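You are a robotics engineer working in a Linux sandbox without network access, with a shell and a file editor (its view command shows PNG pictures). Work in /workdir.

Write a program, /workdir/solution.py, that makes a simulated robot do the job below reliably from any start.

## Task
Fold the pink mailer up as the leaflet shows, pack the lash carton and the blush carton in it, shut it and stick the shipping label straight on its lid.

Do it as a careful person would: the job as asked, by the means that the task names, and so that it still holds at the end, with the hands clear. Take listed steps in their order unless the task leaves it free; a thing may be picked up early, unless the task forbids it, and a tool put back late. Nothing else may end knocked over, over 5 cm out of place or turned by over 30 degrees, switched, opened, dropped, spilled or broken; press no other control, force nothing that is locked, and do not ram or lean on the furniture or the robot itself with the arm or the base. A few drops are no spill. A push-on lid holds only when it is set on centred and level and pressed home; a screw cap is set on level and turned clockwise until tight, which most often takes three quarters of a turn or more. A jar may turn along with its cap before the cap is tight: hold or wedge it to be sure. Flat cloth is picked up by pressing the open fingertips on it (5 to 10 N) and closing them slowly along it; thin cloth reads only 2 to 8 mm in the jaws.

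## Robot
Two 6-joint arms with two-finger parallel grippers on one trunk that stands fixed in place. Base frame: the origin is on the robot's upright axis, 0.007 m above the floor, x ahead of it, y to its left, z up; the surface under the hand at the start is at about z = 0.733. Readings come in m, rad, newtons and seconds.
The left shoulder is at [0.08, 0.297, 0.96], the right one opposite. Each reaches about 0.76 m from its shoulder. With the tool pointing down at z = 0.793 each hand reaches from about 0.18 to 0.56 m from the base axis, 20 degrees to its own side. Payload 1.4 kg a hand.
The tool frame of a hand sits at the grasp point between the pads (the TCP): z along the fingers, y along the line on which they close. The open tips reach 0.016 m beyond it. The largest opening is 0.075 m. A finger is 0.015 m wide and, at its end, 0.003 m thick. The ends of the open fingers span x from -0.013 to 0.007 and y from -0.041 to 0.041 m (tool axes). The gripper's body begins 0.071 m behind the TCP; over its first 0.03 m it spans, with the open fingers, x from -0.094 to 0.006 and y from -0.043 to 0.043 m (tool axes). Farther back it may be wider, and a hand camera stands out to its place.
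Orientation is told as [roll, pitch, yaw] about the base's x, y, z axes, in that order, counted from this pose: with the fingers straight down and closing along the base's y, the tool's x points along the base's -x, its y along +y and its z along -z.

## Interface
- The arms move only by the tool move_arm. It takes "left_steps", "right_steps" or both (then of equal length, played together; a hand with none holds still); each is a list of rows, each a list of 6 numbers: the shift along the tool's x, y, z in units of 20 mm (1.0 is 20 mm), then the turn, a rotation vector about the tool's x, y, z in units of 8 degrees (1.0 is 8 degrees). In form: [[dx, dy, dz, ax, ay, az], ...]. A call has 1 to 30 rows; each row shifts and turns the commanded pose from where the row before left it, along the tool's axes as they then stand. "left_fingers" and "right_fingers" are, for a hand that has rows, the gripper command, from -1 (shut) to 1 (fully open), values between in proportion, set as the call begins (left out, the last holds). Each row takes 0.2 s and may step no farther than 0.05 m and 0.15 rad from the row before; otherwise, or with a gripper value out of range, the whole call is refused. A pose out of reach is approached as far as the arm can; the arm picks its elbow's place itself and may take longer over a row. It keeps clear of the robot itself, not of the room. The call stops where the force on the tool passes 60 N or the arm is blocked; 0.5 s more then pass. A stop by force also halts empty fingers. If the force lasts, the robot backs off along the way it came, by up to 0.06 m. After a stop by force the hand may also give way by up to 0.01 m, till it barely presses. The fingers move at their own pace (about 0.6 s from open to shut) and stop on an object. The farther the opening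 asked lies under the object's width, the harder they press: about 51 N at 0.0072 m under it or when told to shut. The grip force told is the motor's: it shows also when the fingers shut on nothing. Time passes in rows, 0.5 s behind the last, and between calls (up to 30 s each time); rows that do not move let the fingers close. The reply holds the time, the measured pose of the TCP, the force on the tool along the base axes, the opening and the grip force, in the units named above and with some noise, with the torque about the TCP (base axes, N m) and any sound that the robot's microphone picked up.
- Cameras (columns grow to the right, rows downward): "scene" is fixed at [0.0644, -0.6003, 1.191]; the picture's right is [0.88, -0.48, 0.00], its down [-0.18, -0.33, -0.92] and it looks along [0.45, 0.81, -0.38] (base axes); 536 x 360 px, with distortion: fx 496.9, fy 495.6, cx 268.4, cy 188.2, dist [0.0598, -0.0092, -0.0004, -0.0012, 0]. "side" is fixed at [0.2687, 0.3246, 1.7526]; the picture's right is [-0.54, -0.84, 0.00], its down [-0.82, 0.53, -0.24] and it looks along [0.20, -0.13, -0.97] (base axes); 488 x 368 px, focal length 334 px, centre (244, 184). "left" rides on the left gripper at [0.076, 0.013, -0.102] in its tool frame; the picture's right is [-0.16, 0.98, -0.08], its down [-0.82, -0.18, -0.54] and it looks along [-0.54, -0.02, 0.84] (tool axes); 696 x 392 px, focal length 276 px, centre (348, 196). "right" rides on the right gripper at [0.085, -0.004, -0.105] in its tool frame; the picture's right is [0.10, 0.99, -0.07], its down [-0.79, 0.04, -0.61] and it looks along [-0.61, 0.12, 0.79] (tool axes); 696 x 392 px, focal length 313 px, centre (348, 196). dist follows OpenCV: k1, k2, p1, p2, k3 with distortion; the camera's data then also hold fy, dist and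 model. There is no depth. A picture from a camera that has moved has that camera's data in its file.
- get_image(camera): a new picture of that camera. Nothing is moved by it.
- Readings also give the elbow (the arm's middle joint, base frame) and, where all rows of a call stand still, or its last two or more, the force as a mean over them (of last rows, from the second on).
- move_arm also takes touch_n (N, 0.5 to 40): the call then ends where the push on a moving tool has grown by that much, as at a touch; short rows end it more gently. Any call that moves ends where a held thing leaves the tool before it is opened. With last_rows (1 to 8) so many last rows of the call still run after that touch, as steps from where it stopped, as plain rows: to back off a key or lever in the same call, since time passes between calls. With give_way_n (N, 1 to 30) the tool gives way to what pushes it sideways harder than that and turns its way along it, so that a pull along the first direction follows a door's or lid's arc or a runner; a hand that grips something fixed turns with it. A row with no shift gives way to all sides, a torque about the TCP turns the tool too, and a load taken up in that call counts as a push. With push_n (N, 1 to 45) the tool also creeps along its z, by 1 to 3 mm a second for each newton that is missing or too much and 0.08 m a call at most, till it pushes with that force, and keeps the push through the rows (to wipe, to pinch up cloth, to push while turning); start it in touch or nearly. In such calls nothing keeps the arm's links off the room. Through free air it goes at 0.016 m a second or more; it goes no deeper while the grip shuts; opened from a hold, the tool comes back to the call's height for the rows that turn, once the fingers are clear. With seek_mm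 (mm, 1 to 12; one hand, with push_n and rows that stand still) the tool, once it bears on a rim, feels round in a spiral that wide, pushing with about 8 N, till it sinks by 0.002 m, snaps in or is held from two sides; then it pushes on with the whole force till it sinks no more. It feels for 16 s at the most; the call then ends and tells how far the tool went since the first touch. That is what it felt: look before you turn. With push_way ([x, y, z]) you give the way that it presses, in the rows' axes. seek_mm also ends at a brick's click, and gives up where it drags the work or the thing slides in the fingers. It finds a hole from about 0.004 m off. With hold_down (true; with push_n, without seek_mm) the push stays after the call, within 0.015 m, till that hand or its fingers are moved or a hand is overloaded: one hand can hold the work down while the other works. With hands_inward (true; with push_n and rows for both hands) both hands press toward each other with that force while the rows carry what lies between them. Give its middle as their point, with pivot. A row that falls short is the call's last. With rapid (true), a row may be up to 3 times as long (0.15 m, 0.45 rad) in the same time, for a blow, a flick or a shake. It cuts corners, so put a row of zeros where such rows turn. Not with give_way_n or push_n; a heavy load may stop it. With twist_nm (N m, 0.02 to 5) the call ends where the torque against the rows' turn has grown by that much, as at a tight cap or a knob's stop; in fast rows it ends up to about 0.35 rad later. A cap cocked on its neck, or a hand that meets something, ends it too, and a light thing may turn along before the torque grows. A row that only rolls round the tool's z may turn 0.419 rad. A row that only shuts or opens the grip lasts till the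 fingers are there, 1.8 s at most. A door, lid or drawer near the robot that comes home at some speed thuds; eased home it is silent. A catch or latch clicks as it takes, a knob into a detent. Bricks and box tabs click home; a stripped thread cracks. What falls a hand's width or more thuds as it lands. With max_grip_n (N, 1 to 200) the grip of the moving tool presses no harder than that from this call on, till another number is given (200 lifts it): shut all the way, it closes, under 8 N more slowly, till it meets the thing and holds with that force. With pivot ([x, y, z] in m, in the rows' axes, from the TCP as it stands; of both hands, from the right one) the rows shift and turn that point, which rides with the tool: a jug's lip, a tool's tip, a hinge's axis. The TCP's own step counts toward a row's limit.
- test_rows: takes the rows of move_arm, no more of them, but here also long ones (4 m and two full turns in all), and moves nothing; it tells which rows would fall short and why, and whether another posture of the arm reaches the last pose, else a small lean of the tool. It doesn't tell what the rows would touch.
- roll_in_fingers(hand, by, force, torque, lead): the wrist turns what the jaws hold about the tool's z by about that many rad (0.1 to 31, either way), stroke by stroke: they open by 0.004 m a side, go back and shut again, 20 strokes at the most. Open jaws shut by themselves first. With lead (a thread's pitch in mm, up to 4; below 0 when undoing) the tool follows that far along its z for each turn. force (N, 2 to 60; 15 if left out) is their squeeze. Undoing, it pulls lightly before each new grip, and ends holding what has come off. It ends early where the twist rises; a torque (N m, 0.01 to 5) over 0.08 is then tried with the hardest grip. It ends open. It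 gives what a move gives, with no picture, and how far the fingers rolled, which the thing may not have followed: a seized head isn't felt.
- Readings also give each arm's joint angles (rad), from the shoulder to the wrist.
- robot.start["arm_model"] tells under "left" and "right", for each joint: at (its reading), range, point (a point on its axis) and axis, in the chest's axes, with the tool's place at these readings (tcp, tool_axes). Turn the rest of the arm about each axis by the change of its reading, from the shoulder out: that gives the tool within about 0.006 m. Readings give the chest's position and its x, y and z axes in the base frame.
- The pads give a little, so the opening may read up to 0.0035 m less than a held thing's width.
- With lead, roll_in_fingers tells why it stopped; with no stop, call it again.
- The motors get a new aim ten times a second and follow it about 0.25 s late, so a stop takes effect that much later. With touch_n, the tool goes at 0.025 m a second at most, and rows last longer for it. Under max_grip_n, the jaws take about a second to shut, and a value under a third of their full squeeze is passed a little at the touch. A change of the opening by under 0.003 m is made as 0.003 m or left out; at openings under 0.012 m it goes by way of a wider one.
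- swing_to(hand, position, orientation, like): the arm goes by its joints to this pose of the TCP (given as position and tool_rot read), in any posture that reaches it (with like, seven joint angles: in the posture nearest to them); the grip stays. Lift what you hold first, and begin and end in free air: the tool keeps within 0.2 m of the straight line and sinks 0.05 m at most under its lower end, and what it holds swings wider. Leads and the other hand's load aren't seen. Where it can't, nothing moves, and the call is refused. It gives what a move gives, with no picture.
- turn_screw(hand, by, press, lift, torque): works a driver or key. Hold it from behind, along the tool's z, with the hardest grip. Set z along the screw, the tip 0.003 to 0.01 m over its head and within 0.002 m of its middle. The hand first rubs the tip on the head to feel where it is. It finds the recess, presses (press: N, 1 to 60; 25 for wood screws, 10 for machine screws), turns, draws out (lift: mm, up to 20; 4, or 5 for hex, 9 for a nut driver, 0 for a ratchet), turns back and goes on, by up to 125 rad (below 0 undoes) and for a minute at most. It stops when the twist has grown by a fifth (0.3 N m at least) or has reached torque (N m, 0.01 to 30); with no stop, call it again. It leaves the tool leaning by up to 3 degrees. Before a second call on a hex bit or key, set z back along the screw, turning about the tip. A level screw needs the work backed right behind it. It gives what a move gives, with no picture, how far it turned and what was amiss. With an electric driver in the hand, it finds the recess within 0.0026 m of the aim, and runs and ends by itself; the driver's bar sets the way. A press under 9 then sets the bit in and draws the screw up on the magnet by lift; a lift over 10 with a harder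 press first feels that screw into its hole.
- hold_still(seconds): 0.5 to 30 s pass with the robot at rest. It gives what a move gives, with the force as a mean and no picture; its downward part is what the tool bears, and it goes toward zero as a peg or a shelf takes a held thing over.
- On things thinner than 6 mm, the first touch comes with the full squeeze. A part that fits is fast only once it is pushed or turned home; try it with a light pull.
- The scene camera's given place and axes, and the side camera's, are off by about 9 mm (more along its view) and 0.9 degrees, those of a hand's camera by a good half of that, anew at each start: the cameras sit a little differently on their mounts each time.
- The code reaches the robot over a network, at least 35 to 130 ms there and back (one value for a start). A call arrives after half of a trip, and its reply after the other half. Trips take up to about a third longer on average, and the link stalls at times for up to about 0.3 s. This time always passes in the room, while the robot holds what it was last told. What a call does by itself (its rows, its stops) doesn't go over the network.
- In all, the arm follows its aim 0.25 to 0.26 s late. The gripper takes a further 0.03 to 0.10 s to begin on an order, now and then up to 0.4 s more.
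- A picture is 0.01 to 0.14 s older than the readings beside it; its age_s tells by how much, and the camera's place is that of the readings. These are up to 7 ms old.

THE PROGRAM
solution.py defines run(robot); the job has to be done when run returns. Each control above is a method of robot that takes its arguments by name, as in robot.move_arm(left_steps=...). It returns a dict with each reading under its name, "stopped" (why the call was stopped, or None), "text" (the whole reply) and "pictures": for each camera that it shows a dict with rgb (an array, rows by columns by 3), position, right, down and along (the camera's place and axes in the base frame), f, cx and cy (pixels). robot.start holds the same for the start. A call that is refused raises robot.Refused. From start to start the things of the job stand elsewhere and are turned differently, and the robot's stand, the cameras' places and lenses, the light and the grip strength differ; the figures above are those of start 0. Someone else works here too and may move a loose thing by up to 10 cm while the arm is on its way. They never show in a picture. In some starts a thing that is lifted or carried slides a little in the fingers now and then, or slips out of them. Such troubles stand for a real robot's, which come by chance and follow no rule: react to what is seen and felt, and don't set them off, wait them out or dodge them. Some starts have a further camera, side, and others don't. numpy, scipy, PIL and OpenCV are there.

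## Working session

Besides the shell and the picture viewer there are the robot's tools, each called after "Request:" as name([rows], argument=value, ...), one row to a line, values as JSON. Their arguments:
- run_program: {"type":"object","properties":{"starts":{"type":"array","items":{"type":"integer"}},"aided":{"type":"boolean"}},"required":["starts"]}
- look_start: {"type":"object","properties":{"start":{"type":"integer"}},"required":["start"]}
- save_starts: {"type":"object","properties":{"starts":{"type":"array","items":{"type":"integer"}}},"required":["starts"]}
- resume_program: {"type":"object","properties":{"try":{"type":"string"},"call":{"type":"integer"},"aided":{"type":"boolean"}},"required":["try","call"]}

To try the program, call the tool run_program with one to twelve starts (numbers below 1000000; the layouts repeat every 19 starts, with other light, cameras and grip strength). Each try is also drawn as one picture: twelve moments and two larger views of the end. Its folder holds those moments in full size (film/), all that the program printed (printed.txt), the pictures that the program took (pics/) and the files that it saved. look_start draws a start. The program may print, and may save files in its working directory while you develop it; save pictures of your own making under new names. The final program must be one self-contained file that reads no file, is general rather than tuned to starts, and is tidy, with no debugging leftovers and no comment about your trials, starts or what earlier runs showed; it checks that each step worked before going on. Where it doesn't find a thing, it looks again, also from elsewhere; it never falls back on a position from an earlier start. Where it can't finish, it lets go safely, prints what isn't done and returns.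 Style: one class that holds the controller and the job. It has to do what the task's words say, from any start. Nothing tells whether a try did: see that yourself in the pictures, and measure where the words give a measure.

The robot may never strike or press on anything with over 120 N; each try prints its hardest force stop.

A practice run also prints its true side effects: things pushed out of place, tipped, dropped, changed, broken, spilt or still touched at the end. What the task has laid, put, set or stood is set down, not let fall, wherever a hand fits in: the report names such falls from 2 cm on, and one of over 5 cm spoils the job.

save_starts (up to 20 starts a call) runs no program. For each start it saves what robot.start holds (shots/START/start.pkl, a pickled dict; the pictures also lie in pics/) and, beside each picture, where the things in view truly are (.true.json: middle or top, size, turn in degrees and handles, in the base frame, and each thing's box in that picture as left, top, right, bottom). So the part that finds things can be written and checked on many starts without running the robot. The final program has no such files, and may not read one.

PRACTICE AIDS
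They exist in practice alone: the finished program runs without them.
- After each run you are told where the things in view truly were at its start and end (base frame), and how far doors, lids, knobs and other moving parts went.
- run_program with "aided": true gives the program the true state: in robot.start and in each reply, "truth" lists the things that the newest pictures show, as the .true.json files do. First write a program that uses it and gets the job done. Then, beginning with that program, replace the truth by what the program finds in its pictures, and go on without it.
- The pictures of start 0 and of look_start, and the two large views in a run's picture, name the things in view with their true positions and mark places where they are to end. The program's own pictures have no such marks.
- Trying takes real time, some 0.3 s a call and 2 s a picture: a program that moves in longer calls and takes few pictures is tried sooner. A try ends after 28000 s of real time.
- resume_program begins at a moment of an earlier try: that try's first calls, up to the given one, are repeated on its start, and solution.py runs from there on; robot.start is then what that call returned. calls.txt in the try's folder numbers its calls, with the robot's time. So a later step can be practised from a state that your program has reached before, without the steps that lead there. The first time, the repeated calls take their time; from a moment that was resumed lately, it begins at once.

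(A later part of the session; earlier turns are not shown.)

View /workdir/v/a1.png

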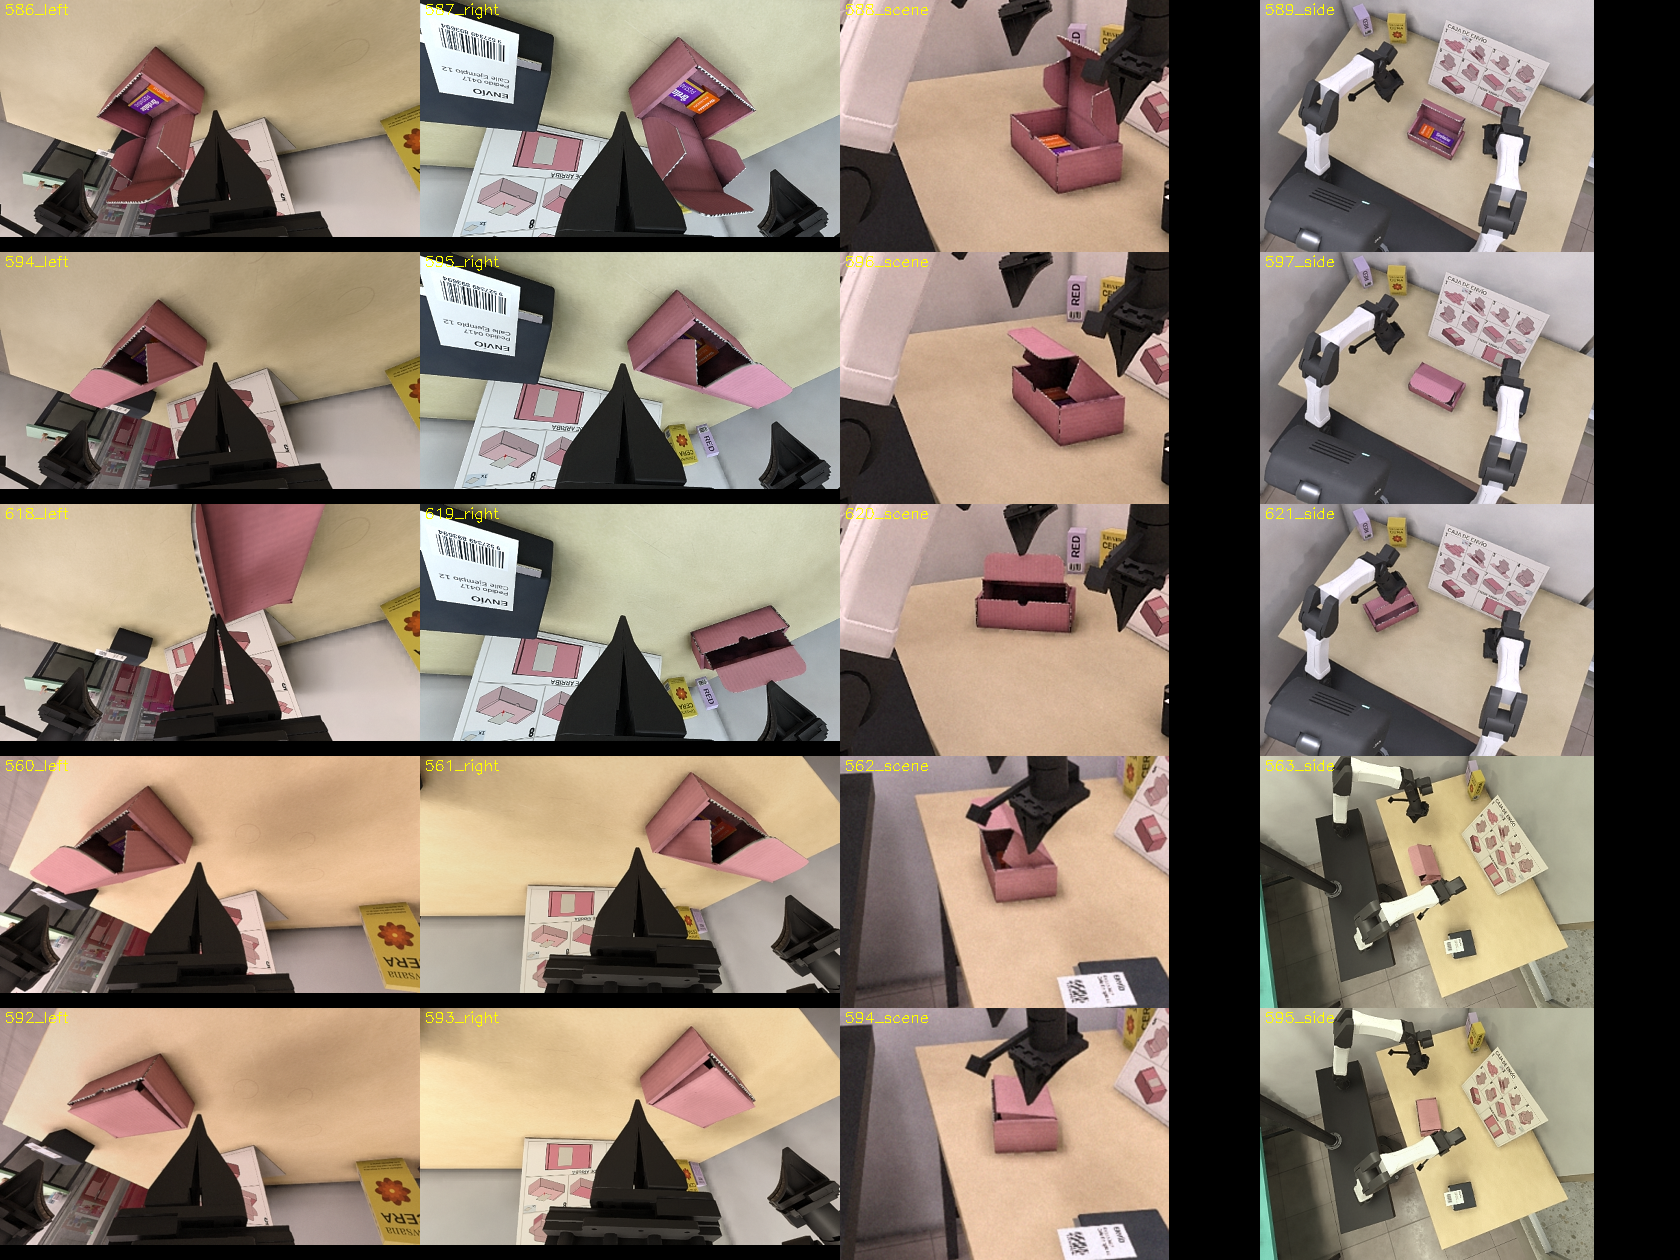

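```bash
cd /workdir; cat rep.py; cat tk.py; cat sw3.py; cat sw3case.py
```

```text
"""my own rough physics model of arms + blank.  python3 rep.py [state-to-load] [key=value ...]"""
import sys,pickle,numpy as np,mujoco,cv2,importlib.util,traceback,json,glob,time,os
from scipy.spatial import ConvexHull
sp=importlib.util.spec_from_file_location('S',os.environ.get('SOL','/workdir/solution.py')); S=importlib.util.module_from_spec(sp); sp.loader.exec_module(S)
D=S.DEG; v=lambda a:' '.join('%.6g'%x for x in np.ravel(a))
def prism(c,z0,z1): c=np.array(c,float); return np.r_[np.c_[c,np.full(len(c),z0)],np.c_[c,np.full(len(c),z1)]]
def box(x0,x1,y0,y1,z0,z1): return prism([(x0,y0),(x1,y0),(x1,y1),(x0,y1)],z0,z1)
def rod(a,b,r,r2=None):
    a,b=np.array(a,float),np.array(b,float); R=S.aimed(b-a,(.3,.5,.8)); t=np.arange(8)*np.pi/4; c=np.c_[np.cos(t),np.sin(t)]@R[:,:2].T
    return np.r_[a+r*c,b+(r2 or r)*c]
SEC=[(16,-6,2),(-1,-14,5),(-21,-34,10.5),(-38,-58,18),(-56,-60,26)]
def finger(s): return [np.array([(x,s*y,z) for z,xb,t in SEC[i:i+2] for x in(xb,6.5) for y in(1,t)]) for i in range(4)]+[box(-95,-58,s*.5,s*12,-56,-42),np.array([(x,s*y,z) for z,xb,t in((15.5,-5.5,1.6),(-21,-20,7)) for x in(xb,6) for y in(0,t)])]
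ARM={6:[('slider',box(-94,6,-43,43,-80,-57)),('wrist',rod((-44,0,-80),(-44,0,-195),31)),('cam',box(76,108,-16,16,-131,-99)),('stalk',rod((-14,0,-108),(78,0,-113),6))],
     3:[('j5',rod((25,0,-74),(95,0,-74),33)),('j4',rod((0,-35,0),(0,35,0),31))],2:[('fore',rod((0,0,40),(225,0,60),42,33))],1:[('upper',rod((0,0,0),(0,0,264),35))]}
def parts(name):
    c=S.PANELS[name][3]
    if name=='floor':
        P=[box(-89,89,-56.5,56.5,0,2.7)]
        for s in(-1,1): P+=[box(s*94,s*98.2,-56.5,56.5,0,2.7)]
        return P
    P=[prism(c,0,2.7)]
    if 'inner' in name: s=np.sign(c[0][0]); P+=[box(s*229,s*232.6,y*19,y*39,0,2.7) for y in(-1,1)]
    return P
def layout(n):
    T={}
    for f in glob.glob(f'/workdir/shots/{n}/pics/*.true.json'):
        d=json.load(open(f))
        for t in (d if isinstance(d,list) else d['things']): T[t['name']]=t
    l=T['shipping label']; y=(l['yaw']+90)*D
    T['label feeder']=dict(centre=np.array(l['centre'])+[.04*np.cos(y),.04*np.sin(y),-.0375],size=[.12,.118,.075],yaw=l['yaw'])
    return T
def draw(polys,eye,at,size=(520,400),f=700):
    """polys: (vertices, colour, simplices)"""
    R=S.aimed(np.array(at,float)-eye,np.cross(np.array(at,float)-eye,(1e-3,0,1))); W,H=size; im=np.full((H,W,3),225,np.uint8); Z=np.zeros((H,W),np.float32); I=np.zeros((H,W),np.int16)
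    for k,(V,col) in enumerate(polys):
        L=(V-eye)@R; hull=ConvexHull(L)
        if L[:,2].min()<20: continue
        P=L[:,:2]/L[:,2:]*f+[W/2,H/2]
        for tri,e in zip(hull.simplices,hull.equations):
            if e[3]<=1e-6: continue
            p=P[tri]; x0,y0=np.maximum(p.min(0).astype(int)-1,0); x1,y1=np.minimum(p.max(0).astype(int)+2,[W,H])
            if x1<=x0 or y1<=y0: continue
            m=np.zeros((y1-y0,x1-x0),np.uint8); cv2.fillConvexPoly(m,np.int32((p-[x0,y0])*16),1,shift=4)
            yy,xx=np.ogrid[y0:y1,x0:x1]; z=np.minimum(-(e[0]*(xx-W/2)/f+e[1]*(yy-H/2)/f+e[2])/e[3],1/L[tri,2].min()); m=(m>0)&(z>Z[y0:y1,x0:x1])
            Z[y0:y1,x0:x1][m]=z[m]; I[y0:y1,x0:x1][m]=k+1; im[y0:y1,x0:x1][m]=np.array(col)*(.65+.35*(e[:3]@[-.4,-.6,-.69]))
    e=(I!=np.roll(I,1,0))|(I!=np.roll(I,1,1)); im[e]=im[e]*.55
    return im
def colour(n): return (200,130,90) if n.startswith('L.') else (90,170,110) if n.startswith('R.') else (120,120,120) if 'feeder' in n else (40,140,250) if 'carton' in n else (120,200,250) if 'ear' in n or 'wing' in n else (190,160,250)
VIEWS=dict(f=(0,-650,420),l=(-700,-60,260),r=(700,-60,260),b=(60,750,300),t=(0,-30,850),bl=(-450,450,450),fl=(-420,-480,400),F=(0,-750,60),L=(-750,0,60),R=(750,0,60),B=(0,750,60))
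def views(polys,B,which,zoom=1,at=(0,20,60)): return np.hstack([draw(polys,S.carry(B,VIEWS[w]),S.carry(B,at),(440,360),750*zoom) for w in which.split()])
class Rep:
    class Refused(Exception): pass
    def __init__(s,n=9,mu=.9,muf=.5,jf=1.2,mut=.32,muc=.45,crease=.65,seed=0,err=0.,x=None,y=None,yaw=None,**k):
        s.soft=k.get("soft",.1); T=s.T=layout(int(n)); m=T['pink mailer']; s.z=z=m['foot_top_z'][0]; meshes=[]; s.verts=[]; s.rng=np.random.default_rng(int(seed))
        if x is not None: m['centre']=[x/1e3,y/1e3,0]; m['yaw']=yaw
        if k.get('clear'):
            for i,nm in enumerate(('lash carton','blush carton','label feeder')[:4-int(k['clear'])]): T[nm]['centre']=[*[(.38,.54),(.5,.54),(1.2,0)][i],T[nm]['centre'][2]]; i<2 and T[nm].update(yaw=0)
        def g(name,V,cls,extra=''):
            meshes.append(f'<mesh name="m{len(meshes)}" vertex="{v(np.array(V)/1e3)}"/>'); s.verts.append((f'{name}#{len(meshes)}',np.array(V,float)))
            if name[1]=='.': extra='contype="2" conaffinity="5"' if name[0]=='L' else 'contype="4" conaffinity="3"'
            return f'<geom name="{name}#{len(meshes)}" type="mesh" mesh="m{len(meshes)-1}" class="{cls}" {extra}/>'
        def panel(name,origin):
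            par,way,cr,c=S.PANELS[name]; h=np.array([way[0]*cr,way[1]*cr,1.35]) if par else np.zeros(3)
            head=f'<body name="{name}" pos="{v((h-origin)/1e3)}"><joint name="{name}" axis="{way[1]} {-way[0]} 0" range="-0.9 {k.get('tl',152)*D if name=='tuck' else 2.95 if 'wing' in name else 2.65 if name in ('front','back') or 'ear' in name else 2.443}" damping="0.004" armature="2e-5" frictionloss="0.004" solreflimit="0.004 1"/>' if par else f'<body name="floor" pos="{v(m["centre"][:2])} {z}" euler="0 0 {m["yaw"]*D}"><freejoint/>'
            return head+''.join(g(name,P-h,'card') for P in parts(name))+''.join(panel(k_,h) for k_ in S.PANELS if S.PANELS[k_][0]==name)+'</body>'
        W=panel('floor',0); act=''; eq=''
        for h,sg in S.SIDE.items():
            H=h[0].upper()+'.'; p=np.array([60,300*sg,960.])
            for i in range(6):
                W+=f'<body pos="{v(p/1e3)}" gravcomp="1"><inertial pos="{v(S.LINKS[i]/2e3)}" mass="{[.2,1.4,1,.45,.4,.7][i]}" diaginertia=".001 .001 .001"/><joint name="{h}{i}" axis="{v(np.eye(3)[S.AXES[i]])}" armature="{[.03,.002][i>2]}" damping="{[5.5,5.5,5,.75,.75,.6][i]}" frictionloss="{jf*[.25,.4,.3,.04,.04,.04][i]}"/>'+''.join(g(H+a,V,'arm') for a,V in ARM.get(i,[])); p=S.LINKS[i]
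                act+=f'<position joint="{h}{i}" kp="{S.STIFFNESS[i]/1e3/(1+S.GIVE[i])}"/>'
            W+=f'<body name="{h}" pos="{v(p/1e3)}" xyaxes="-1 0 0 0 1 0">'+''.join(g(H+a,V,'arm') for a,V in ARM[6])
            for q in(-1,1):
                W+=f'<body name="{h}f{q}" gravcomp="1"><inertial pos="0 0 -.03" mass=".07" diaginertia="3e-5 3e-5 3e-5"/><joint name="{h}f{q}" type="slide" axis="0 {q} 0" range="0 .0375" damping="300" armature="1" solreflimit="0.004 1"/>'+''.join(g(H+['tip','fing','fin','fin','fin','pad'][i],V,['arm','pad'][i==5]) for i,V in enumerate(finger(q)))+'</body>'
                act+=f'<position joint="{h}f{q}" kp="14000" forcerange="-51 51"/>'
            eq+=f'<equality><joint joint1="{h}f1" joint2="{h}f-1" solref="0.004 1"/></equality><contact><exclude body1="{h}f1" body2="{h}f-1"/></contact>'
            W+='</body>'*7; eq+='<equality>'+''.join(f'<weld name="{h}>{k}" body1="{h}" body2="{k}" active="false" solref="0.004 1" solimp="0.995 0.999 0.001" torquescale="0.05"/>' for k in S.PANELS)+'</equality>'
        for nm in('lash carton','blush carton','label feeder'):
            t=T[nm]; a=np.array(t['size'])*500
            W+=f'<body name="{nm}" pos="{v(t["centre"])}" euler="0 0 {t["yaw"]*D}">'+('<freejoint/>' if 'carton' in nm else '')+g(nm,box(-a[0],a[0],-a[1],a[1],-a[2],a[2]),'card','density="400"')+'</body>'
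        X=f'''<mujoco><compiler angle="radian"/><option timestep="0.002" integrator="implicitfast" cone="elliptic" impratio="10" iterations="60" tolerance="1e-9"><flag multiccd="enable"/></option><default><geom solref="0.004 1" solimp="0.98 0.998 0.0005"/>
        <default class="card"><geom density="170" friction="{muc}"/></default><default class="arm"><geom mass="0" friction="{muf}" priority="2"/></default><default class="pad"><geom mass="0" friction="{mu} 0.03 0.01" condim="4" priority="3"/></default></default>
        <asset>{"".join(meshes)}</asset><worldbody><geom name="table#" type="plane" size="2 2 1" pos="0 0 {z}" friction="{mut}" priority="1"/>{W}</worldbody><actuator>{act}</actuator>{eq}</mujoco>'''
        s.m=m=mujoco.MjModel.from_xml_string(X); s.d=d=mujoco.MjData(m); s.names=[k for k in S.PANELS if k!='floor']
        s.j=np.array([m.joint(k).id for k in s.names]); s.q=m.jnt_qposadr[s.j]; s.peak=np.full(len(s.j),13*D); s.relax=np.zeros(len(s.j)); s.rest=np.zeros(len(s.j))
        s.My=crease*np.array([{'front':190,'back':190,'lid':140,'tuck':135,'ear':58,'outer':114,'top':107,'inner':107,'wing':80}[k.split()[-1]] for k in s.names])*.00172
        s.aim={h:S.pose((300,200*sg,z*1e3+200),S.DOWN) for h,sg in S.SIDE.items()}; s.grip={h:75. for h in S.SIDE}; s.cmd={}
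        s.qa={h:m.joint(h+'0').qposadr[0] for h in S.SIDE}; s.touch={}; s.film=[]
        for i,h in enumerate(S.SIDE):
            s.cmd[h]=S.arm_joints(h,s.aim[h])[0]; d.qpos[s.qa[h]:][:8]=d.ctrl[8*i:8*i+8]=np.r_[s.cmd[h],.0375,.0375]
        s.gn=[m.geom(i).name.split('#')[0] for i in range(m.ngeom)]; s.play(.2); s.start=s.reply(); s.start['time']=0
        s.start['pictures']=pickle.load(open(f'/workdir/shots/{int(n)}/start.pkl','rb'))['pictures']
    KEYS=('peak','relax','rest','aim','grip','cmd','neg'); neg=0; lift=0
    def state(s): return pickle.dumps((s.d.qpos,s.d.ctrl,s.d.time,s.m.actuator_forcerange,s.m.eq_data,s.d.eq_active,[getattr(s,k) for k in s.KEYS]))
    def load(s,b):
        s.d.qpos[:],s.d.ctrl[:],s.d.time,s.m.actuator_forcerange[:],s.m.eq_data[:],s.d.eq_active[:],r=pickle.loads(b); s.__dict__.update(zip(s.KEYS,r)); s.play(.02)
    def play(s,t,to=None):
        m,d=s.m,s.d; n=int(round(t/.02)); a=dict(s.cmd); f=np.zeros(6)
        for k in range(n):
            for i,h in enumerate(S.SIDE):
                if to and h in to: s.cmd[h]=a[h]+(to[h]-a[h])*(k+1)/n
                d.ctrl[8*i:8*i+6]+=(s.cmd[h]-d.ctrl[8*i:8*i+6])*.2; d.ctrl[8*i+6:8*i+8]+=np.clip((s.grip[h] if s.grip[h]>.01 else -5)/2e3-d.ctrl[8*i+6],-.00125,.00125)
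            q=d.qpos[s.q]; s.peak=np.maximum(s.peak,q); s.relax+=(q>s.peak-.1)*(q>1)*(1-s.relax)*.02/4
            if q[1]>139.5*D and s.relax[1]>.8 and s.peak[1]<160*D: s.peak[1]=165*D; s.neg=s.neg+np.array([-.7*('back ear' in k) for k in s.names])
            s.neg=np.maximum(np.minimum(s.neg,(q+13*D)*.6),np.minimum(0,(q-16*D)*.6)); pk=np.maximum(s.peak,13*D-s.neg/.6); s.rest=(s.peak-13*D)*(.47+.09*s.relax)+s.neg; m.dof_frictionloss[m.jnt_dofadr[s.j]]=.13*s.My; m.dof_solimp[m.jnt_dofadr[s.j],:2]=.999; m.dof_solref[m.jnt_dofadr[s.j],0]=.004; m.qpos_spring[s.q]=s.rest; m.jnt_stiffness[s.j]=s.My*(.92-s.soft*(1-np.exp(-(pk-13*D)/.5)))/(pk-(pk-13*D)*.5)
            for h in S.SIDE:
                a1,a2=s.names.index(h+' top'),s.names.index(h+' inner'); H=h[0].upper()
                if q[a1]+q[a2]>165*D and min(q[:2])>78*D and 5+max([0]+[v for k_,v in s.touch.items() if k_.startswith((H+'.fin',H+'.tip',H+'.sli')) and k_.endswith((h+' inner',h+' top'))])>13: s.relax[a1]=s.relax[a2]=9
            if all(s.relax[s.names.index(h+' top')]>2 for h in S.SIDE): s.relax[:2]=9
            lk=s.relax>2; m.qpos_spring[s.q[lk]]=90*D; m.jnt_stiffness[s.j[lk]]=3; s.relax[lk]=9; m.jnt_stiffness[s.j[:2][lk[:2]]]=10
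            mujoco.mj_step(m,d,10); s.lift=max(s.lift,np.degrees(np.arccos(min(1,d.body('floor').xmat[8]))))
            if k%5==4 or k==0:
                pads={}
                for i in range(d.ncon):
                    a1,b1=sorted(s.gn[x] for x in d.contact.geom[i])
                    if a1[1]=='.':
                        mujoco.mj_contactForce(m,d,i,f); key=a1+'>'+b1; h='left' if a1[0]=='L' else 'right'
                        if a1[2:]=='pad' and b1 in S.PANELS and f[0]>1: pads.setdefault((h,b1),set()).add(max(d.contact.geom[i]))
                        if not(b1 in S.PANELS and d.eq_active[m.equality(f'{h}>{b1}').id]): s.touch[key]=max(s.touch.get(key,0),f[0])
                for h in S.SIDE:
                    for p in S.PANELS:
                        e=m.equality(f'{h}>{p}').id
                        if s.grip[h]>.01: d.eq_active[e]=0
                        elif len(pads.get((h,p),()))==2 and not d.eq_active[e] and d.actuator_force[8*(h=='right')+6]<-24 and d.qpos[s.qa[h]+6]<.0016:
                            G=S.invert(s.frame(h))@s.frame(p); m.eq_data[e,:10]=np.r_[0,0,0,G[:3,3]/1e3,np.roll(S.Rotation.from_matrix(G[:3,:3]).as_quat(),1)]; d.eq_active[e]=1
    def frame(s,name): b=s.d.body(name); return S.pose(b.xpos*1e3,b.xmat.reshape(3,3))
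    def reply(s,text=''):
        d=s.d; r=dict(stopped=None,text=text,time=round(d.time,1),pictures={})
        for i,h in enumerate(S.SIDE):
            q=d.qpos[s.qa[h]:][:8].copy(); q[:6]+=(d.ctrl[8*i:8*i+6]-q[:6])*S.GIVE/(1+S.GIVE); F=S.arm_frames(h,q[:6]); r[h+'_position']=F[6][:3,3]/1e3; r[h+'_tool_rot']=S.Rotation.from_matrix(F[6][:3,:3]@S.DOWN).as_euler('xyz')
            J=np.c_[S.joint_torques(F,F[6][:3,3],np.eye(3))/1e3,[f[:3,a] for f,a in zip(F,S.AXES)]]; w=-np.linalg.lstsq(J,d.actuator_force[8*i:8*i+6],rcond=1e-2)[0]
            r[h+'_wrist_force']=w[:3]; r[h+'_torque']=w[3:]; r[h+'_gripper_width']=max(0,q[6]+q[7]); r[h+'_finger_force']=-d.actuator_force[8*i+6]
        def thing(n,F,p=(0,0,0)): return dict(name=n,centre=S.carry(F,p)/1e3,yaw=S.yaw_of(F)/D,tilt=round(np.arccos(min(1,F[2,2]))/D),size=s.T[n]['size'])
        r['truth']=[thing('pink mailer',s.frame('floor'),(0,0,1.35))]+[thing(n,s.frame(n)) for n in('lash carton','blush carton','label feeder')]+[s.T['shipping label']]+[dict(name=S.TRUE_NAME[k],now=a/D) for k,a in zip(s.names,d.qpos[s.q])]
        return r
    def move_arm(s,max_grip_n=None,**k):
        hs=[h for h in S.SIDE if h+'_steps' in k]
        for h in hs:
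            if h+'_fingers' in k:
                w=(k[h+'_fingers']+1)*37.5; o=1e3*s.d.qpos[s.qa[h]:][6:8].sum(); s.grip[h]=o-3 if 1.8<o-w<3 else w
            if max_grip_n: i=8*(h=='right')+6; s.m.actuator_forcerange[i:i+2,0]=-min(25,max_grip_n); s.m.dof_damping[s.m.jnt_dofadr[s.m.actuator_trnid[i:i+2,0]]]=min(300,20*max_grip_n)
        for rows in zip(*[k[h+'_steps'] for h in hs]):
            for h,row in zip(hs,rows): s.aim[h]=s.aim[h]@S.nudge(np.array(row)*([20]*3+[8*D]*3))
            to={h:S.arm_joints(h,s.aim[h])[0] for h in hs}
            for h in hs:
                if S.body_gap(S.arm_frames(h,to[h]))<0: s.touch[h+' GUARD']=99
            for h in hs:
                t=s.T['shipping label']; g=S.block_gap(S.arm_balls(S.arm_frames(h,s.d.qpos[s.qa[h]:][:6])),S.level_pose(*np.array(t['centre'])*1e3,t['yaw']*D)@S.pose((0,28,-37)),(61,71,38))
                if h=='right': B=S.arm_balls(S.arm_frames(h,s.d.qpos[s.qa[h]:][:6])); F=s.frame('floor'); B[:,:3]=S.carry(S.invert(S.level_pose(*F[:2,3],s.z*1e3,S.yaw_of(F))),B[:,:3]); S.LOWB+=list(B[B[:,2]-B[:,3]<90])
                if g<15: s.touch['FEED']=max(s.touch.get('FEED',0),15-g)
            g=S.ball_gap(*[S.arm_balls(S.arm_frames(h,to.get(h,s.cmd[h]))) for h in S.SIDE])
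            if g<12: s.touch['GHOST']=max(s.touch.get('GHOST',0),12-g)
            s.play(.2,to)
        s.play(.5); return s.reply(s.sound())
    def sound(s):
        a=dict(zip(s.names,s.d.qpos[s.q]/D)); now={h for h in S.SIDE if a[h+' top']>79 and a[h+' top']+a[h+' inner']>176}; new=now-getattr(s,'home',now); s.home=now
        return 'heard: click, click' if new else ''
    def hold_still(s,seconds): s.play(seconds); return s.reply()
    def get_image(s,camera): return dict(text="",truth=s.reply()["truth"],pictures={camera:s.start['pictures'][camera]})
    def snap(s,which='bl',zoom=1,at=(0,20,60),tag=''):
        P=[(S.carry(s.frame(int(s.m.geom(n).bodyid[0])),V),colour(n)) for n,V in s.verts if 'upper' not in n]; F=s.frame('floor')
        for w in which.split():
            im=views(P,S.level_pose(*F[:3,3],S.yaw_of(F)),w,zoom,at); cv2.putText(im,f'{s.d.time:.0f}s {w} {tag}',(4,16),0,.5,(0,0,0)); s.film.append(im)
def sheet(F,name,cols=3):
    F=F+[F[0]*0]*(-len(F)%cols if len(F)>cols else 0); cv2.imwrite(name,np.vstack([np.hstack(F[i:i+cols]) for i in range(0,len(F),cols)]))
def trial(tag=None,**o):
    rep=Rep(**o); R=S.Rec(rep); j=S.MailerJob(R); R.job=j; R.rep=rep; R.opt=S.OPT=o
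    if tag: b,d=pickle.load(open(f'/workdir/st/{tag}.pkl','rb')); rep.load(b); j.__dict__.update(d); R.upd(rep.reply())
    else: j.box=S.true_box(R.T); j.table=j.box[2,3]; j.gauge=np.eye(4); tag='cal'
    if o.get('err'):
        for h in S.SIDE: j.errors[h][9:12]=rep.rng.normal(0,o['err'],3)
    try: S.experiment(j,tag)
    except Exception: print(' <'.join(f'{f.name}:{f.lineno}' for f in traceback.extract_tb(sys.exc_info()[2])[:0:-1]),repr(sys.exc_info()[1]))
    return rep,j
if __name__=='__main__':
    o={a.split('=')[0]:float(a.split('=')[1]) for a in sys.argv[1:] if '=' in a}; t=time.time()
    rep,j=trial(*[a for a in sys.argv[1:] if '=' not in a],**o); print('took %.0f s'%(time.time()-t))
    if rep.film: sheet(rep.film,'/workdir/v/rep.png')
def cur(self): self.tuck_in()
def horn(self,y,z,pitch,push=(0,0,0),x=20,w=60,side=.6):
    return self.near("left", (x, y, z), slant(pitch, 90) + [side, 0, 0], (-1, 0, 0), push, (0, -w/2, 0))
def A(self):
    def fork(lid, up=0, press=0):
        place = carry(self.panel("lid", lid=lid), (-O('fx',66), 229 - 27 / np.sin(lid * DEG), 0)) + [0, -19, up]
        return self.near("right", place, slant(O('fl',52), 0), (-1, 0, 0), (O('fpx',0)*press, -O('fy',.4) * press * np.cos(lid * DEG), -press))
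    self.go("right", [self.behind(y=84), self.behind(-70, 80, 135), fork(50, 45)], 34, speed=200)
    self.settle("right", within=2)
    deep=horn(self,O('hy',-49),O('hz',46),O('hp',27),(0,O('hpy',0),-O('hd',0)))
    self.move(right=[fork(54, 3), fork(60, 0, 3)], left=[self.goal['left'],deep],speed=60)
    for press in (O('p0',6), O('p0',6)+O('dp',4), O('p0',6)+2*O('dp',4)):
        self.go("right", [fork(O('l1',70), 0, press)] * 2, speed=60)
        if self.tip("right")[2, 3] < fork(63, 6)[0][2, 3]:
            break
    status(self, f"in{press:.0f}", *SIDE); snap(self, "L f", 1.2)
    p2,dx=O('p2',27),O('dx',0)
    if O('turn',0):
        self.move(speed=60,left=[horn(self,-57.5+19*np.sin(p2*DEG),63-19*np.cos(p2*DEG),p2,(0,0,-O('td',0)))],right=[fork(O('l2',72), 0, O('pr2',5))]); status(self,'turn',*SIDE); snap(self, "L", 1.2)
    self.move(speed=O('sp',60), left=[horn(self,O('y2',-55), 66, p2,x=20+dx), horn(self,O('y3',-66), O('z3',105), p2,x=20+dx)], right=[fork(O('l2',72), 0, O('pr2',5))]); status(self, "out", *SIDE); snap(self, "L f", 1.2)
    self.move(speed=100, left=[self.shifted("left", (-60, -20, 20))], right=[fork(85, 0, 6)])
    self.go("right", [fork(85), fork(85), fork(85, 40)], 50); status(self, "shut", *SIDE)
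def hook2(self):
    def bend(lid, tuck, pitch, force):
        edge = carry(self.panel("tuck", lid=lid, tuck=tuck), (0, 286, 0))
        push = force * unit([0, 56.5, 57] - edge)
        self.move(speed=60, left=[self.horn(edge[1] - 5.5, edge[2] - 18, pitch, push)], right=[self.behind(push=0.9 * push[1])])
        return -self.lag("left") @ self.box[:3, 1]
    lid, tuck = self.angles["lid"], self.angles["tuck"]
    _, y, z = carry(self.panel("tuck"), (0, 286, 0))
    self.move(fingers={"left": 60, "right": 46}, speed=200,
              left=[self.horn(y - 24, z + 25, 0)] * 2 + [self.horn(y - 22, z - 18, -8)],
              right=[self.behind(-130, 74, 120), self.behind(-30, 74, 50), self.behind()])
    self.settle(*SIDE)
    force = 0
    for *step, more in ((lid, tuck + 12, -8, 1.2), (lid / 2 + 21, 78, -6, 0.8), (41, 98, -2, 0.5), (43, 112, 4, 0.3), (50, 112, 10, 0), (58, 112, 18, 0)):
        force = np.clip(force + more + 0.08 * bend(*step, force + more), 0, 4.5)
    self.force=force
MailerJob.hook_tuck=hook2
def B(self):
    def fork(lid, up=0, press=0):
        place = carry(self.panel("lid", lid=lid), (-O('fx',66), 229 - 27 / np.sin(lid * DEG), 0)) + [0, -19, up]
        return self.near("right", place, slant(O('fl',52), 0), (-1, 0, 0), (O('fpx',0)*press, -O('fy',.4) * press * np.cos(lid * DEG), -press))
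    hz,hp,f=O('hz',42),O('hp',24),self.force
    hy=-57.5+(63-hz)*np.tan(hp*DEG)
    self.move(speed=60,left=[self.horn(hy+O('gap',4), hz, hp, (0,f,-O('hd',1.5)))] * 2, right=[self.behind(push=.9*f)]); status(self, "deep", *SIDE)
    self.move(left=[self.horn(hy, hz, hp)], right=[self.behind()]); status(self, "hooked", *SIDE); snap(self, "L", 1.5)
    self.go("right", [self.behind(y=84), self.behind(-70, 80, 135), fork(50, 45)], 34, speed=200)
    self.settle("right", within=2)
    self.go('right',[fork(54, 3), fork(60, 0, 3)],speed=60)
    for press in (O('p0',5), O('p0',5)+O('dp',3), O('p0',5)+2*O('dp',3)):
        self.move(right=[fork(O('l1',68), 0, press)] * 2, left=[self.horn(hy,hz,hp,(0,O('hpy',0)*press,0))], speed=60)
        if self.tip("right")[2, 3] < fork(O('lok',63), 6)[0][2, 3]:
            break
    status(self, f"in{press:.0f}", *SIDE); snap(self, "L", 1.5)
    p2=O('p2',48)
    self.move(speed=60,left=[self.horn(O('y1',-47),O('z1',52),p2)],right=[fork(O('l2',72), 0, O('pr2',5))]); status(self,'turn',*SIDE); snap(self, "L", 1.5)
    self.move(speed=O('sp',60), left=[self.horn(O('y2',-58), 66, p2), self.horn(O('y3',-80), O('z3',95), p2)], right=[fork(O('l3',72), 0, O('pr3',5))]); status(self, "out", *SIDE); snap(self, "L", 1.5)
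    self.move(speed=100, left=[self.shifted("left", (-60, -20, 20))], right=[fork(85, 0, 6)])
    self.go("right", [fork(85), fork(85), fork(85, 40)], 50); status(self, "shut", *SIDE)
def C(self):
    r=O('fr',65)
    def top(lid, up=0, press=0):
        place = carry(self.panel("lid", lid=lid), (-O('fx',40), 119.4+r, 0)) + [0, 0, up]
        return self.near("right", place, slant(O('fl',45), O('fh',0)), (-1, 0, 0), (0, -np.clip((O('l0',78)-lid)/O('ld',36),-.3,.5)*press, -press))
    hz,hp,f=O('hz',40),O('hp',24),self.force
    hy=-57.5+(63-hz)*np.tan(hp*DEG)
    self.move(speed=60,left=[self.horn(hy+O('gap',4), hz, hp, (0,f,-O('hd',1.5)))] * 2, right=[self.behind(push=.9*f)]); status(self, "deep", *SIDE)
    self.move(left=[self.horn(hy, hz, hp)], right=[self.behind()]); snap(self, "L", 1.5)
    self.go("right", [self.behind(y=84), self.behind(-70, 80, 135), top(55, 35)], O('fw',0), speed=200)
    self.go('right',[top(58, 3), top(62, 0, 6)],speed=60)
    press=O('p0',16)
    self.move(right=[top(O('l1',70), 0, press)] * 2, left=[self.horn(hy,hz,hp,(0,O('hpy',.25)*press,0))], speed=60)
    status(self, f"in", *SIDE); snap(self, "L f", 1.5)
    p2=O('p2',48); b=O('hpy2',.25)
    self.move(speed=60,left=[self.horn(O('y1',-47),O('z1',52),p2,(0,b*O('pr2',6),0))],right=[top(O('l2',74), 0, O('pr2',6))]); status(self,'turn',*SIDE); snap(self, "L", 1.5)
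    self.move(speed=O('sp',60), left=[self.horn(O('y2',-58), 66, p2), self.horn(O('y3',-80), O('z3',95), p2)], right=[top(O('l3',78), 0, O('pr3',8))]); status(self, "out", *SIDE); snap(self, "L", 1.5)
    self.move(speed=100, left=[self.shifted("left", (-60, -20, 20))], right=[top(85, 0, 8)])
    self.go("right", [top(85), top(85, 40)]); status(self, "shut", *SIDE)
"""sw3.py design [N=24] [v=1] k=v,k=v ... : tuck_in designs (tk.py) from cached 'hooked' states"""
import sys,io,re,os,pickle,contextlib,numpy as np,multiprocessing as mp
import rep
S=rep.S
exec(open('/workdir/tk.py').read(),S.__dict__)
def case(i):
    r=np.random.default_rng(1000+i); muf=r.uniform(.6,1.15)
    c=dict(n=9,nokeep=1,fails=1,seed=i,noise=.8,err=2.5,muf=round(muf,2),mu=round(max(muf,r.uniform(.9,1.6)),2),muc=round(r.uniform(.4,.8),2),mut=round(r.uniform(.25,.9),2),crease=round(r.uniform(.6,1.25),2))
    if i%4==3: c.update(muf=round(r.uniform(.35,.6),2),mu=round(r.uniform(.6,.9),2),mut=round(r.uniform(.2,.5),2),muc=round(r.uniform(.3,.5),2))
    return c
class Stop(BaseException): pass
def prepared(i,c,tag):
    f=f'/tmp/hk_{tag}_{i}.pkl'
    if not os.path.exists(f):
        old=S.MailerJob.tuck_in
        def stop(j):
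            d={k:v for k,v in j.__dict__.items() if k!='robot'}; pickle.dump((j.robot.rep.state(),d),open(f,'wb')); raise Stop
        S.MailerJob.tuck_in=stop
        try: rep.trial('tuck',**c)
        except Stop: pass
        finally: S.MailerJob.tuck_in=old
    r=rep.Rep(**c); R=S.Rec(r); j=S.MailerJob(R); R.job=j; R.rep=r; R.opt=S.OPT=c; b,d=pickle.load(open(f,'rb')); r.load(b); j.__dict__.update(d); R.upd(r.reply()); r.lift=0
    return r,j
def one(a):
    i,name,o=a; c={**case(i),**o}; b=io.StringIO(); err=''
    if not o.get('pic'): S.snap=lambda *a,**k:0
    with contextlib.redirect_stdout(b):
        R,j=prepared(i,c,int(o.get('hk',0))); F0=R.frame('floor')
        try: getattr(S,name)(j)
        except RuntimeError as e: err=str(e)
    if R.film: rep.sheet(R.film,'/workdir/v/rep.png')
    d=S.invert(F0)@R.frame('floor'); A=dict(zip(R.names,R.d.qpos[R.q]/S.DEG))
    return i,c,b.getvalue()+err,R.lift,np.linalg.norm(d[:2,3]),abs(S.yaw_of(d))/S.DEG,A['lid']>68 and A['lid']+A['tuck']>171 and not err,err
if __name__=='__main__':
    P=lambda L:{a.split('=')[0]:float(a.split('=')[1]) for a in L if '=' in a}
    g=P([a for a in sys.argv[2:] if ',' not in a]); N=int(g.pop('N',32)); V=g.pop('v',0); i0=int(g.pop('i0',0))
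    for var in [a for a in sys.argv[2:] if ',' in a] or ['']:
        o={**g,**P(var.split(','))}; out=[]
        with mp.Pool(2,maxtasksperchild=8) as p:
            for i,c,t,lift,xy,yaw,ok,err in p.imap(one,[(i,sys.argv[1],o) for i in range(i0,i0+N)]):
                st=' '.join(f'{m[1]} {m[2]},{m[3]}' for m in re.finditer(r'\] (\w+) .* l=(-?\d+).*tf=(\d+)',t))
                out.append((ok,lift,xy,yaw,max([0]+[int(x) for x in re.findall(r'(?:GHOST|GUARD):(\d+)',t)]),'BENT' in t))
                if V>2: print(t)
                if V>1 or V and(not ok or lift>8): print(i,'OK ' if ok else 'BAD',f'lift{lift:.0f}',*(c[k] for k in('muf','mu','muc','mut','crease')),st[:130],err)
        X=np.array(out,float); L=X[:,1]
        print(f'{var:28} ok {X[:,0].sum():.0f}/{N} lift>5:{(L>5).sum()} >15:{(L>15).sum()} mean {L.mean():.1f} | shift {X[:,2].mean():.0f} max {X[:,2].max():.0f} yaw {X[:,3].mean():.1f} max {X[:,3].max():.0f} ghost {X[:,4].mean():.0f} max {X[:,4].max():.0f} bent {X[:,5].sum():.0f}',flush=True)
import numpy as np
def case(i):
    r=np.random.default_rng(1000+i); muf=r.uniform(.6,1.15)
    c=dict(n=9,nokeep=1,fails=1,seed=i,noise=.8,err=2.5,muf=round(muf,2),mu=round(max(muf,r.uniform(.9,1.6)),2),muc=round(r.uniform(.4,.8),2),mut=round(r.uniform(.25,.9),2),crease=round(r.uniform(.6,1.25),2))
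    if i%4==3: c.update(muf=round(r.uniform(.35,.6),2),mu=round(r.uniform(.6,.9),2),mut=round(r.uniform(.2,.5),2),muc=round(r.uniform(.3,.5),2))
    return c
```

```bash
cd /workdir && sed -n '/def horn/,/def on_top/p' src_v12/f_lid.py | sed -n '/self.move(speed=60, left=.self.horn(-4/,$p' | sed 's/; status.*//' ; cat sw2.py; cat mk.py
```

```text
"""sw2.py [N=24] [v=1] k=v ... : random sweep of the lid stage in my model (first attempt only)"""
import sys,io,re,contextlib,numpy as np,multiprocessing as mp
import rep
S=rep.S
from sw3case import case
def case0(i):
    r=np.random.default_rng(1000+i); muf=r.uniform(.6,1.15)
    return dict(n=9,nokeep=1,fails=1,seed=i,noise=.8,err=2.5,muf=round(muf,2),mu=round(max(muf,r.uniform(.9,1.6)),2),muc=round(r.uniform(.4,.8),2),mut=round(r.uniform(.25,.9),2),crease=round(r.uniform(.6,1.25),2))
def one(a):
    i,o=a; c={**case(i),**o}; b=io.StringIO()
    with contextlib.redirect_stdout(b):
        try: R,j=rep.trial('tuck',**c)
        except SystemExit: return i,c,b.getvalue(),-1,0,0
    F=R.frame('floor'); return i,c,b.getvalue(),R.lift,F[:2,3],S.yaw_of(F)/S.DEG
if __name__=='__main__':
    o={a.split('=')[0]:float(a.split('=')[1]) for a in sys.argv[1:]}; N=int(o.pop('N',24)); V=o.pop('v',0); i0=int(o.pop('i0',0)); out=[]
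    with mp.Pool(2,maxtasksperchild=4) as p:
        for i,c,t,lift,xy,yaw in p.imap(one,[(i,o) for i in range(i0,i0+N)]):
            ok='DONE' in t and 'TROUBLE' not in t
            st=' '.join(f'{m[1]} {m[2]},{m[3]}' for m in re.finditer(r'\] (hooked|in..|turn|out|shut) .* l=(-?\d+).*tf=(\d+)',t))
            out.append((ok,lift,xy,yaw,'GHOST' in t or 'GUARD' in t))
            if V>1 or V and(not ok or lift>5): print(i,'OK ' if ok else 'BAD',f'lift{lift:.0f}',*(f'{k}={c[k]}' for k in('muf','mu','muc','mut','crease')),st[:110])
    L=np.array([x[1] for x in out]); P=np.array([x[2] for x in out if x[0]]); Y=np.array([x[3] for x in out if x[0]])
    print(sys.argv[1:],'ok',sum(x[0] for x in out),'/',N,'lift>5:',(L>5).sum(),'>15:',(L>15).sum(),'mean',L.mean().round(1),'xy',P.mean(0).round(),P.std(0).round(),'yaw sd',Y.std().round(1),'ghost',sum(x[4] for x in out))
# mk.py run call : make a kept state for any call of a run
import sys,pickle,glob,numpy as np
run='runs/'+sys.argv[1]; n=int(sys.argv[2])
L=pickle.load(open(run+'/log.pkl','rb'))
fs=[f for f in sorted(glob.glob(run+'/state_*.pkl'),key=lambda f:int(f.split('state_')[1].split('_')[0])) if int(f.split('state_')[1].split('_')[0])<n]
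first=open(run+'/out.txt').readline()
_,tag,d=pickle.load(open(fs[-1] if fs else first.split()[1],'rb'))
for name,k,r,st in L:
    if r.get('n',0)<=n and st:
        d.update({a:b for a,b in pickle.loads(st).items() if b is not None}); has='load' in pickle.loads(st)
        if 'left_position' in r: d['reading']={k:v for k,v in r.items() if k!='pictures'}
if not has: d['load']={h:(g[1]*[[0,0,1],[1,1,0]] if g[1][0,2]<-12 else g[1]) for h,g in d['goal'].items()}
pickle.dump((n,sys.argv[3] if len(sys.argv)>3 else tag,d),open(f'{run}/state_{n}_mid.pkl','wb')); print(d['reading']['time'],d['load'])
```

```bash
cd /workdir && python3 - <<'E'
s=open('dev/devlib.py').read()
s=s.replace("""    R=j.robot; s=f'[{R.n} {j.reading["time"]}] {tag}'
""","""    R=j.robot; s=f'[{R.n} {j.reading["time"]}] {tag}'
    if not R.rep and len(hands)==2 and str(tag).startswith(('bend 98','hooked','in1','in2','turn','out','shut')) and tag!='turned' and j.angles['lid']<80: R.get_image(camera='left'); R.get_image(camera='scene')
""")
open('dev/devlib.py','w').write(s)
E
./b.sh 99
```

```text
(no output)
```

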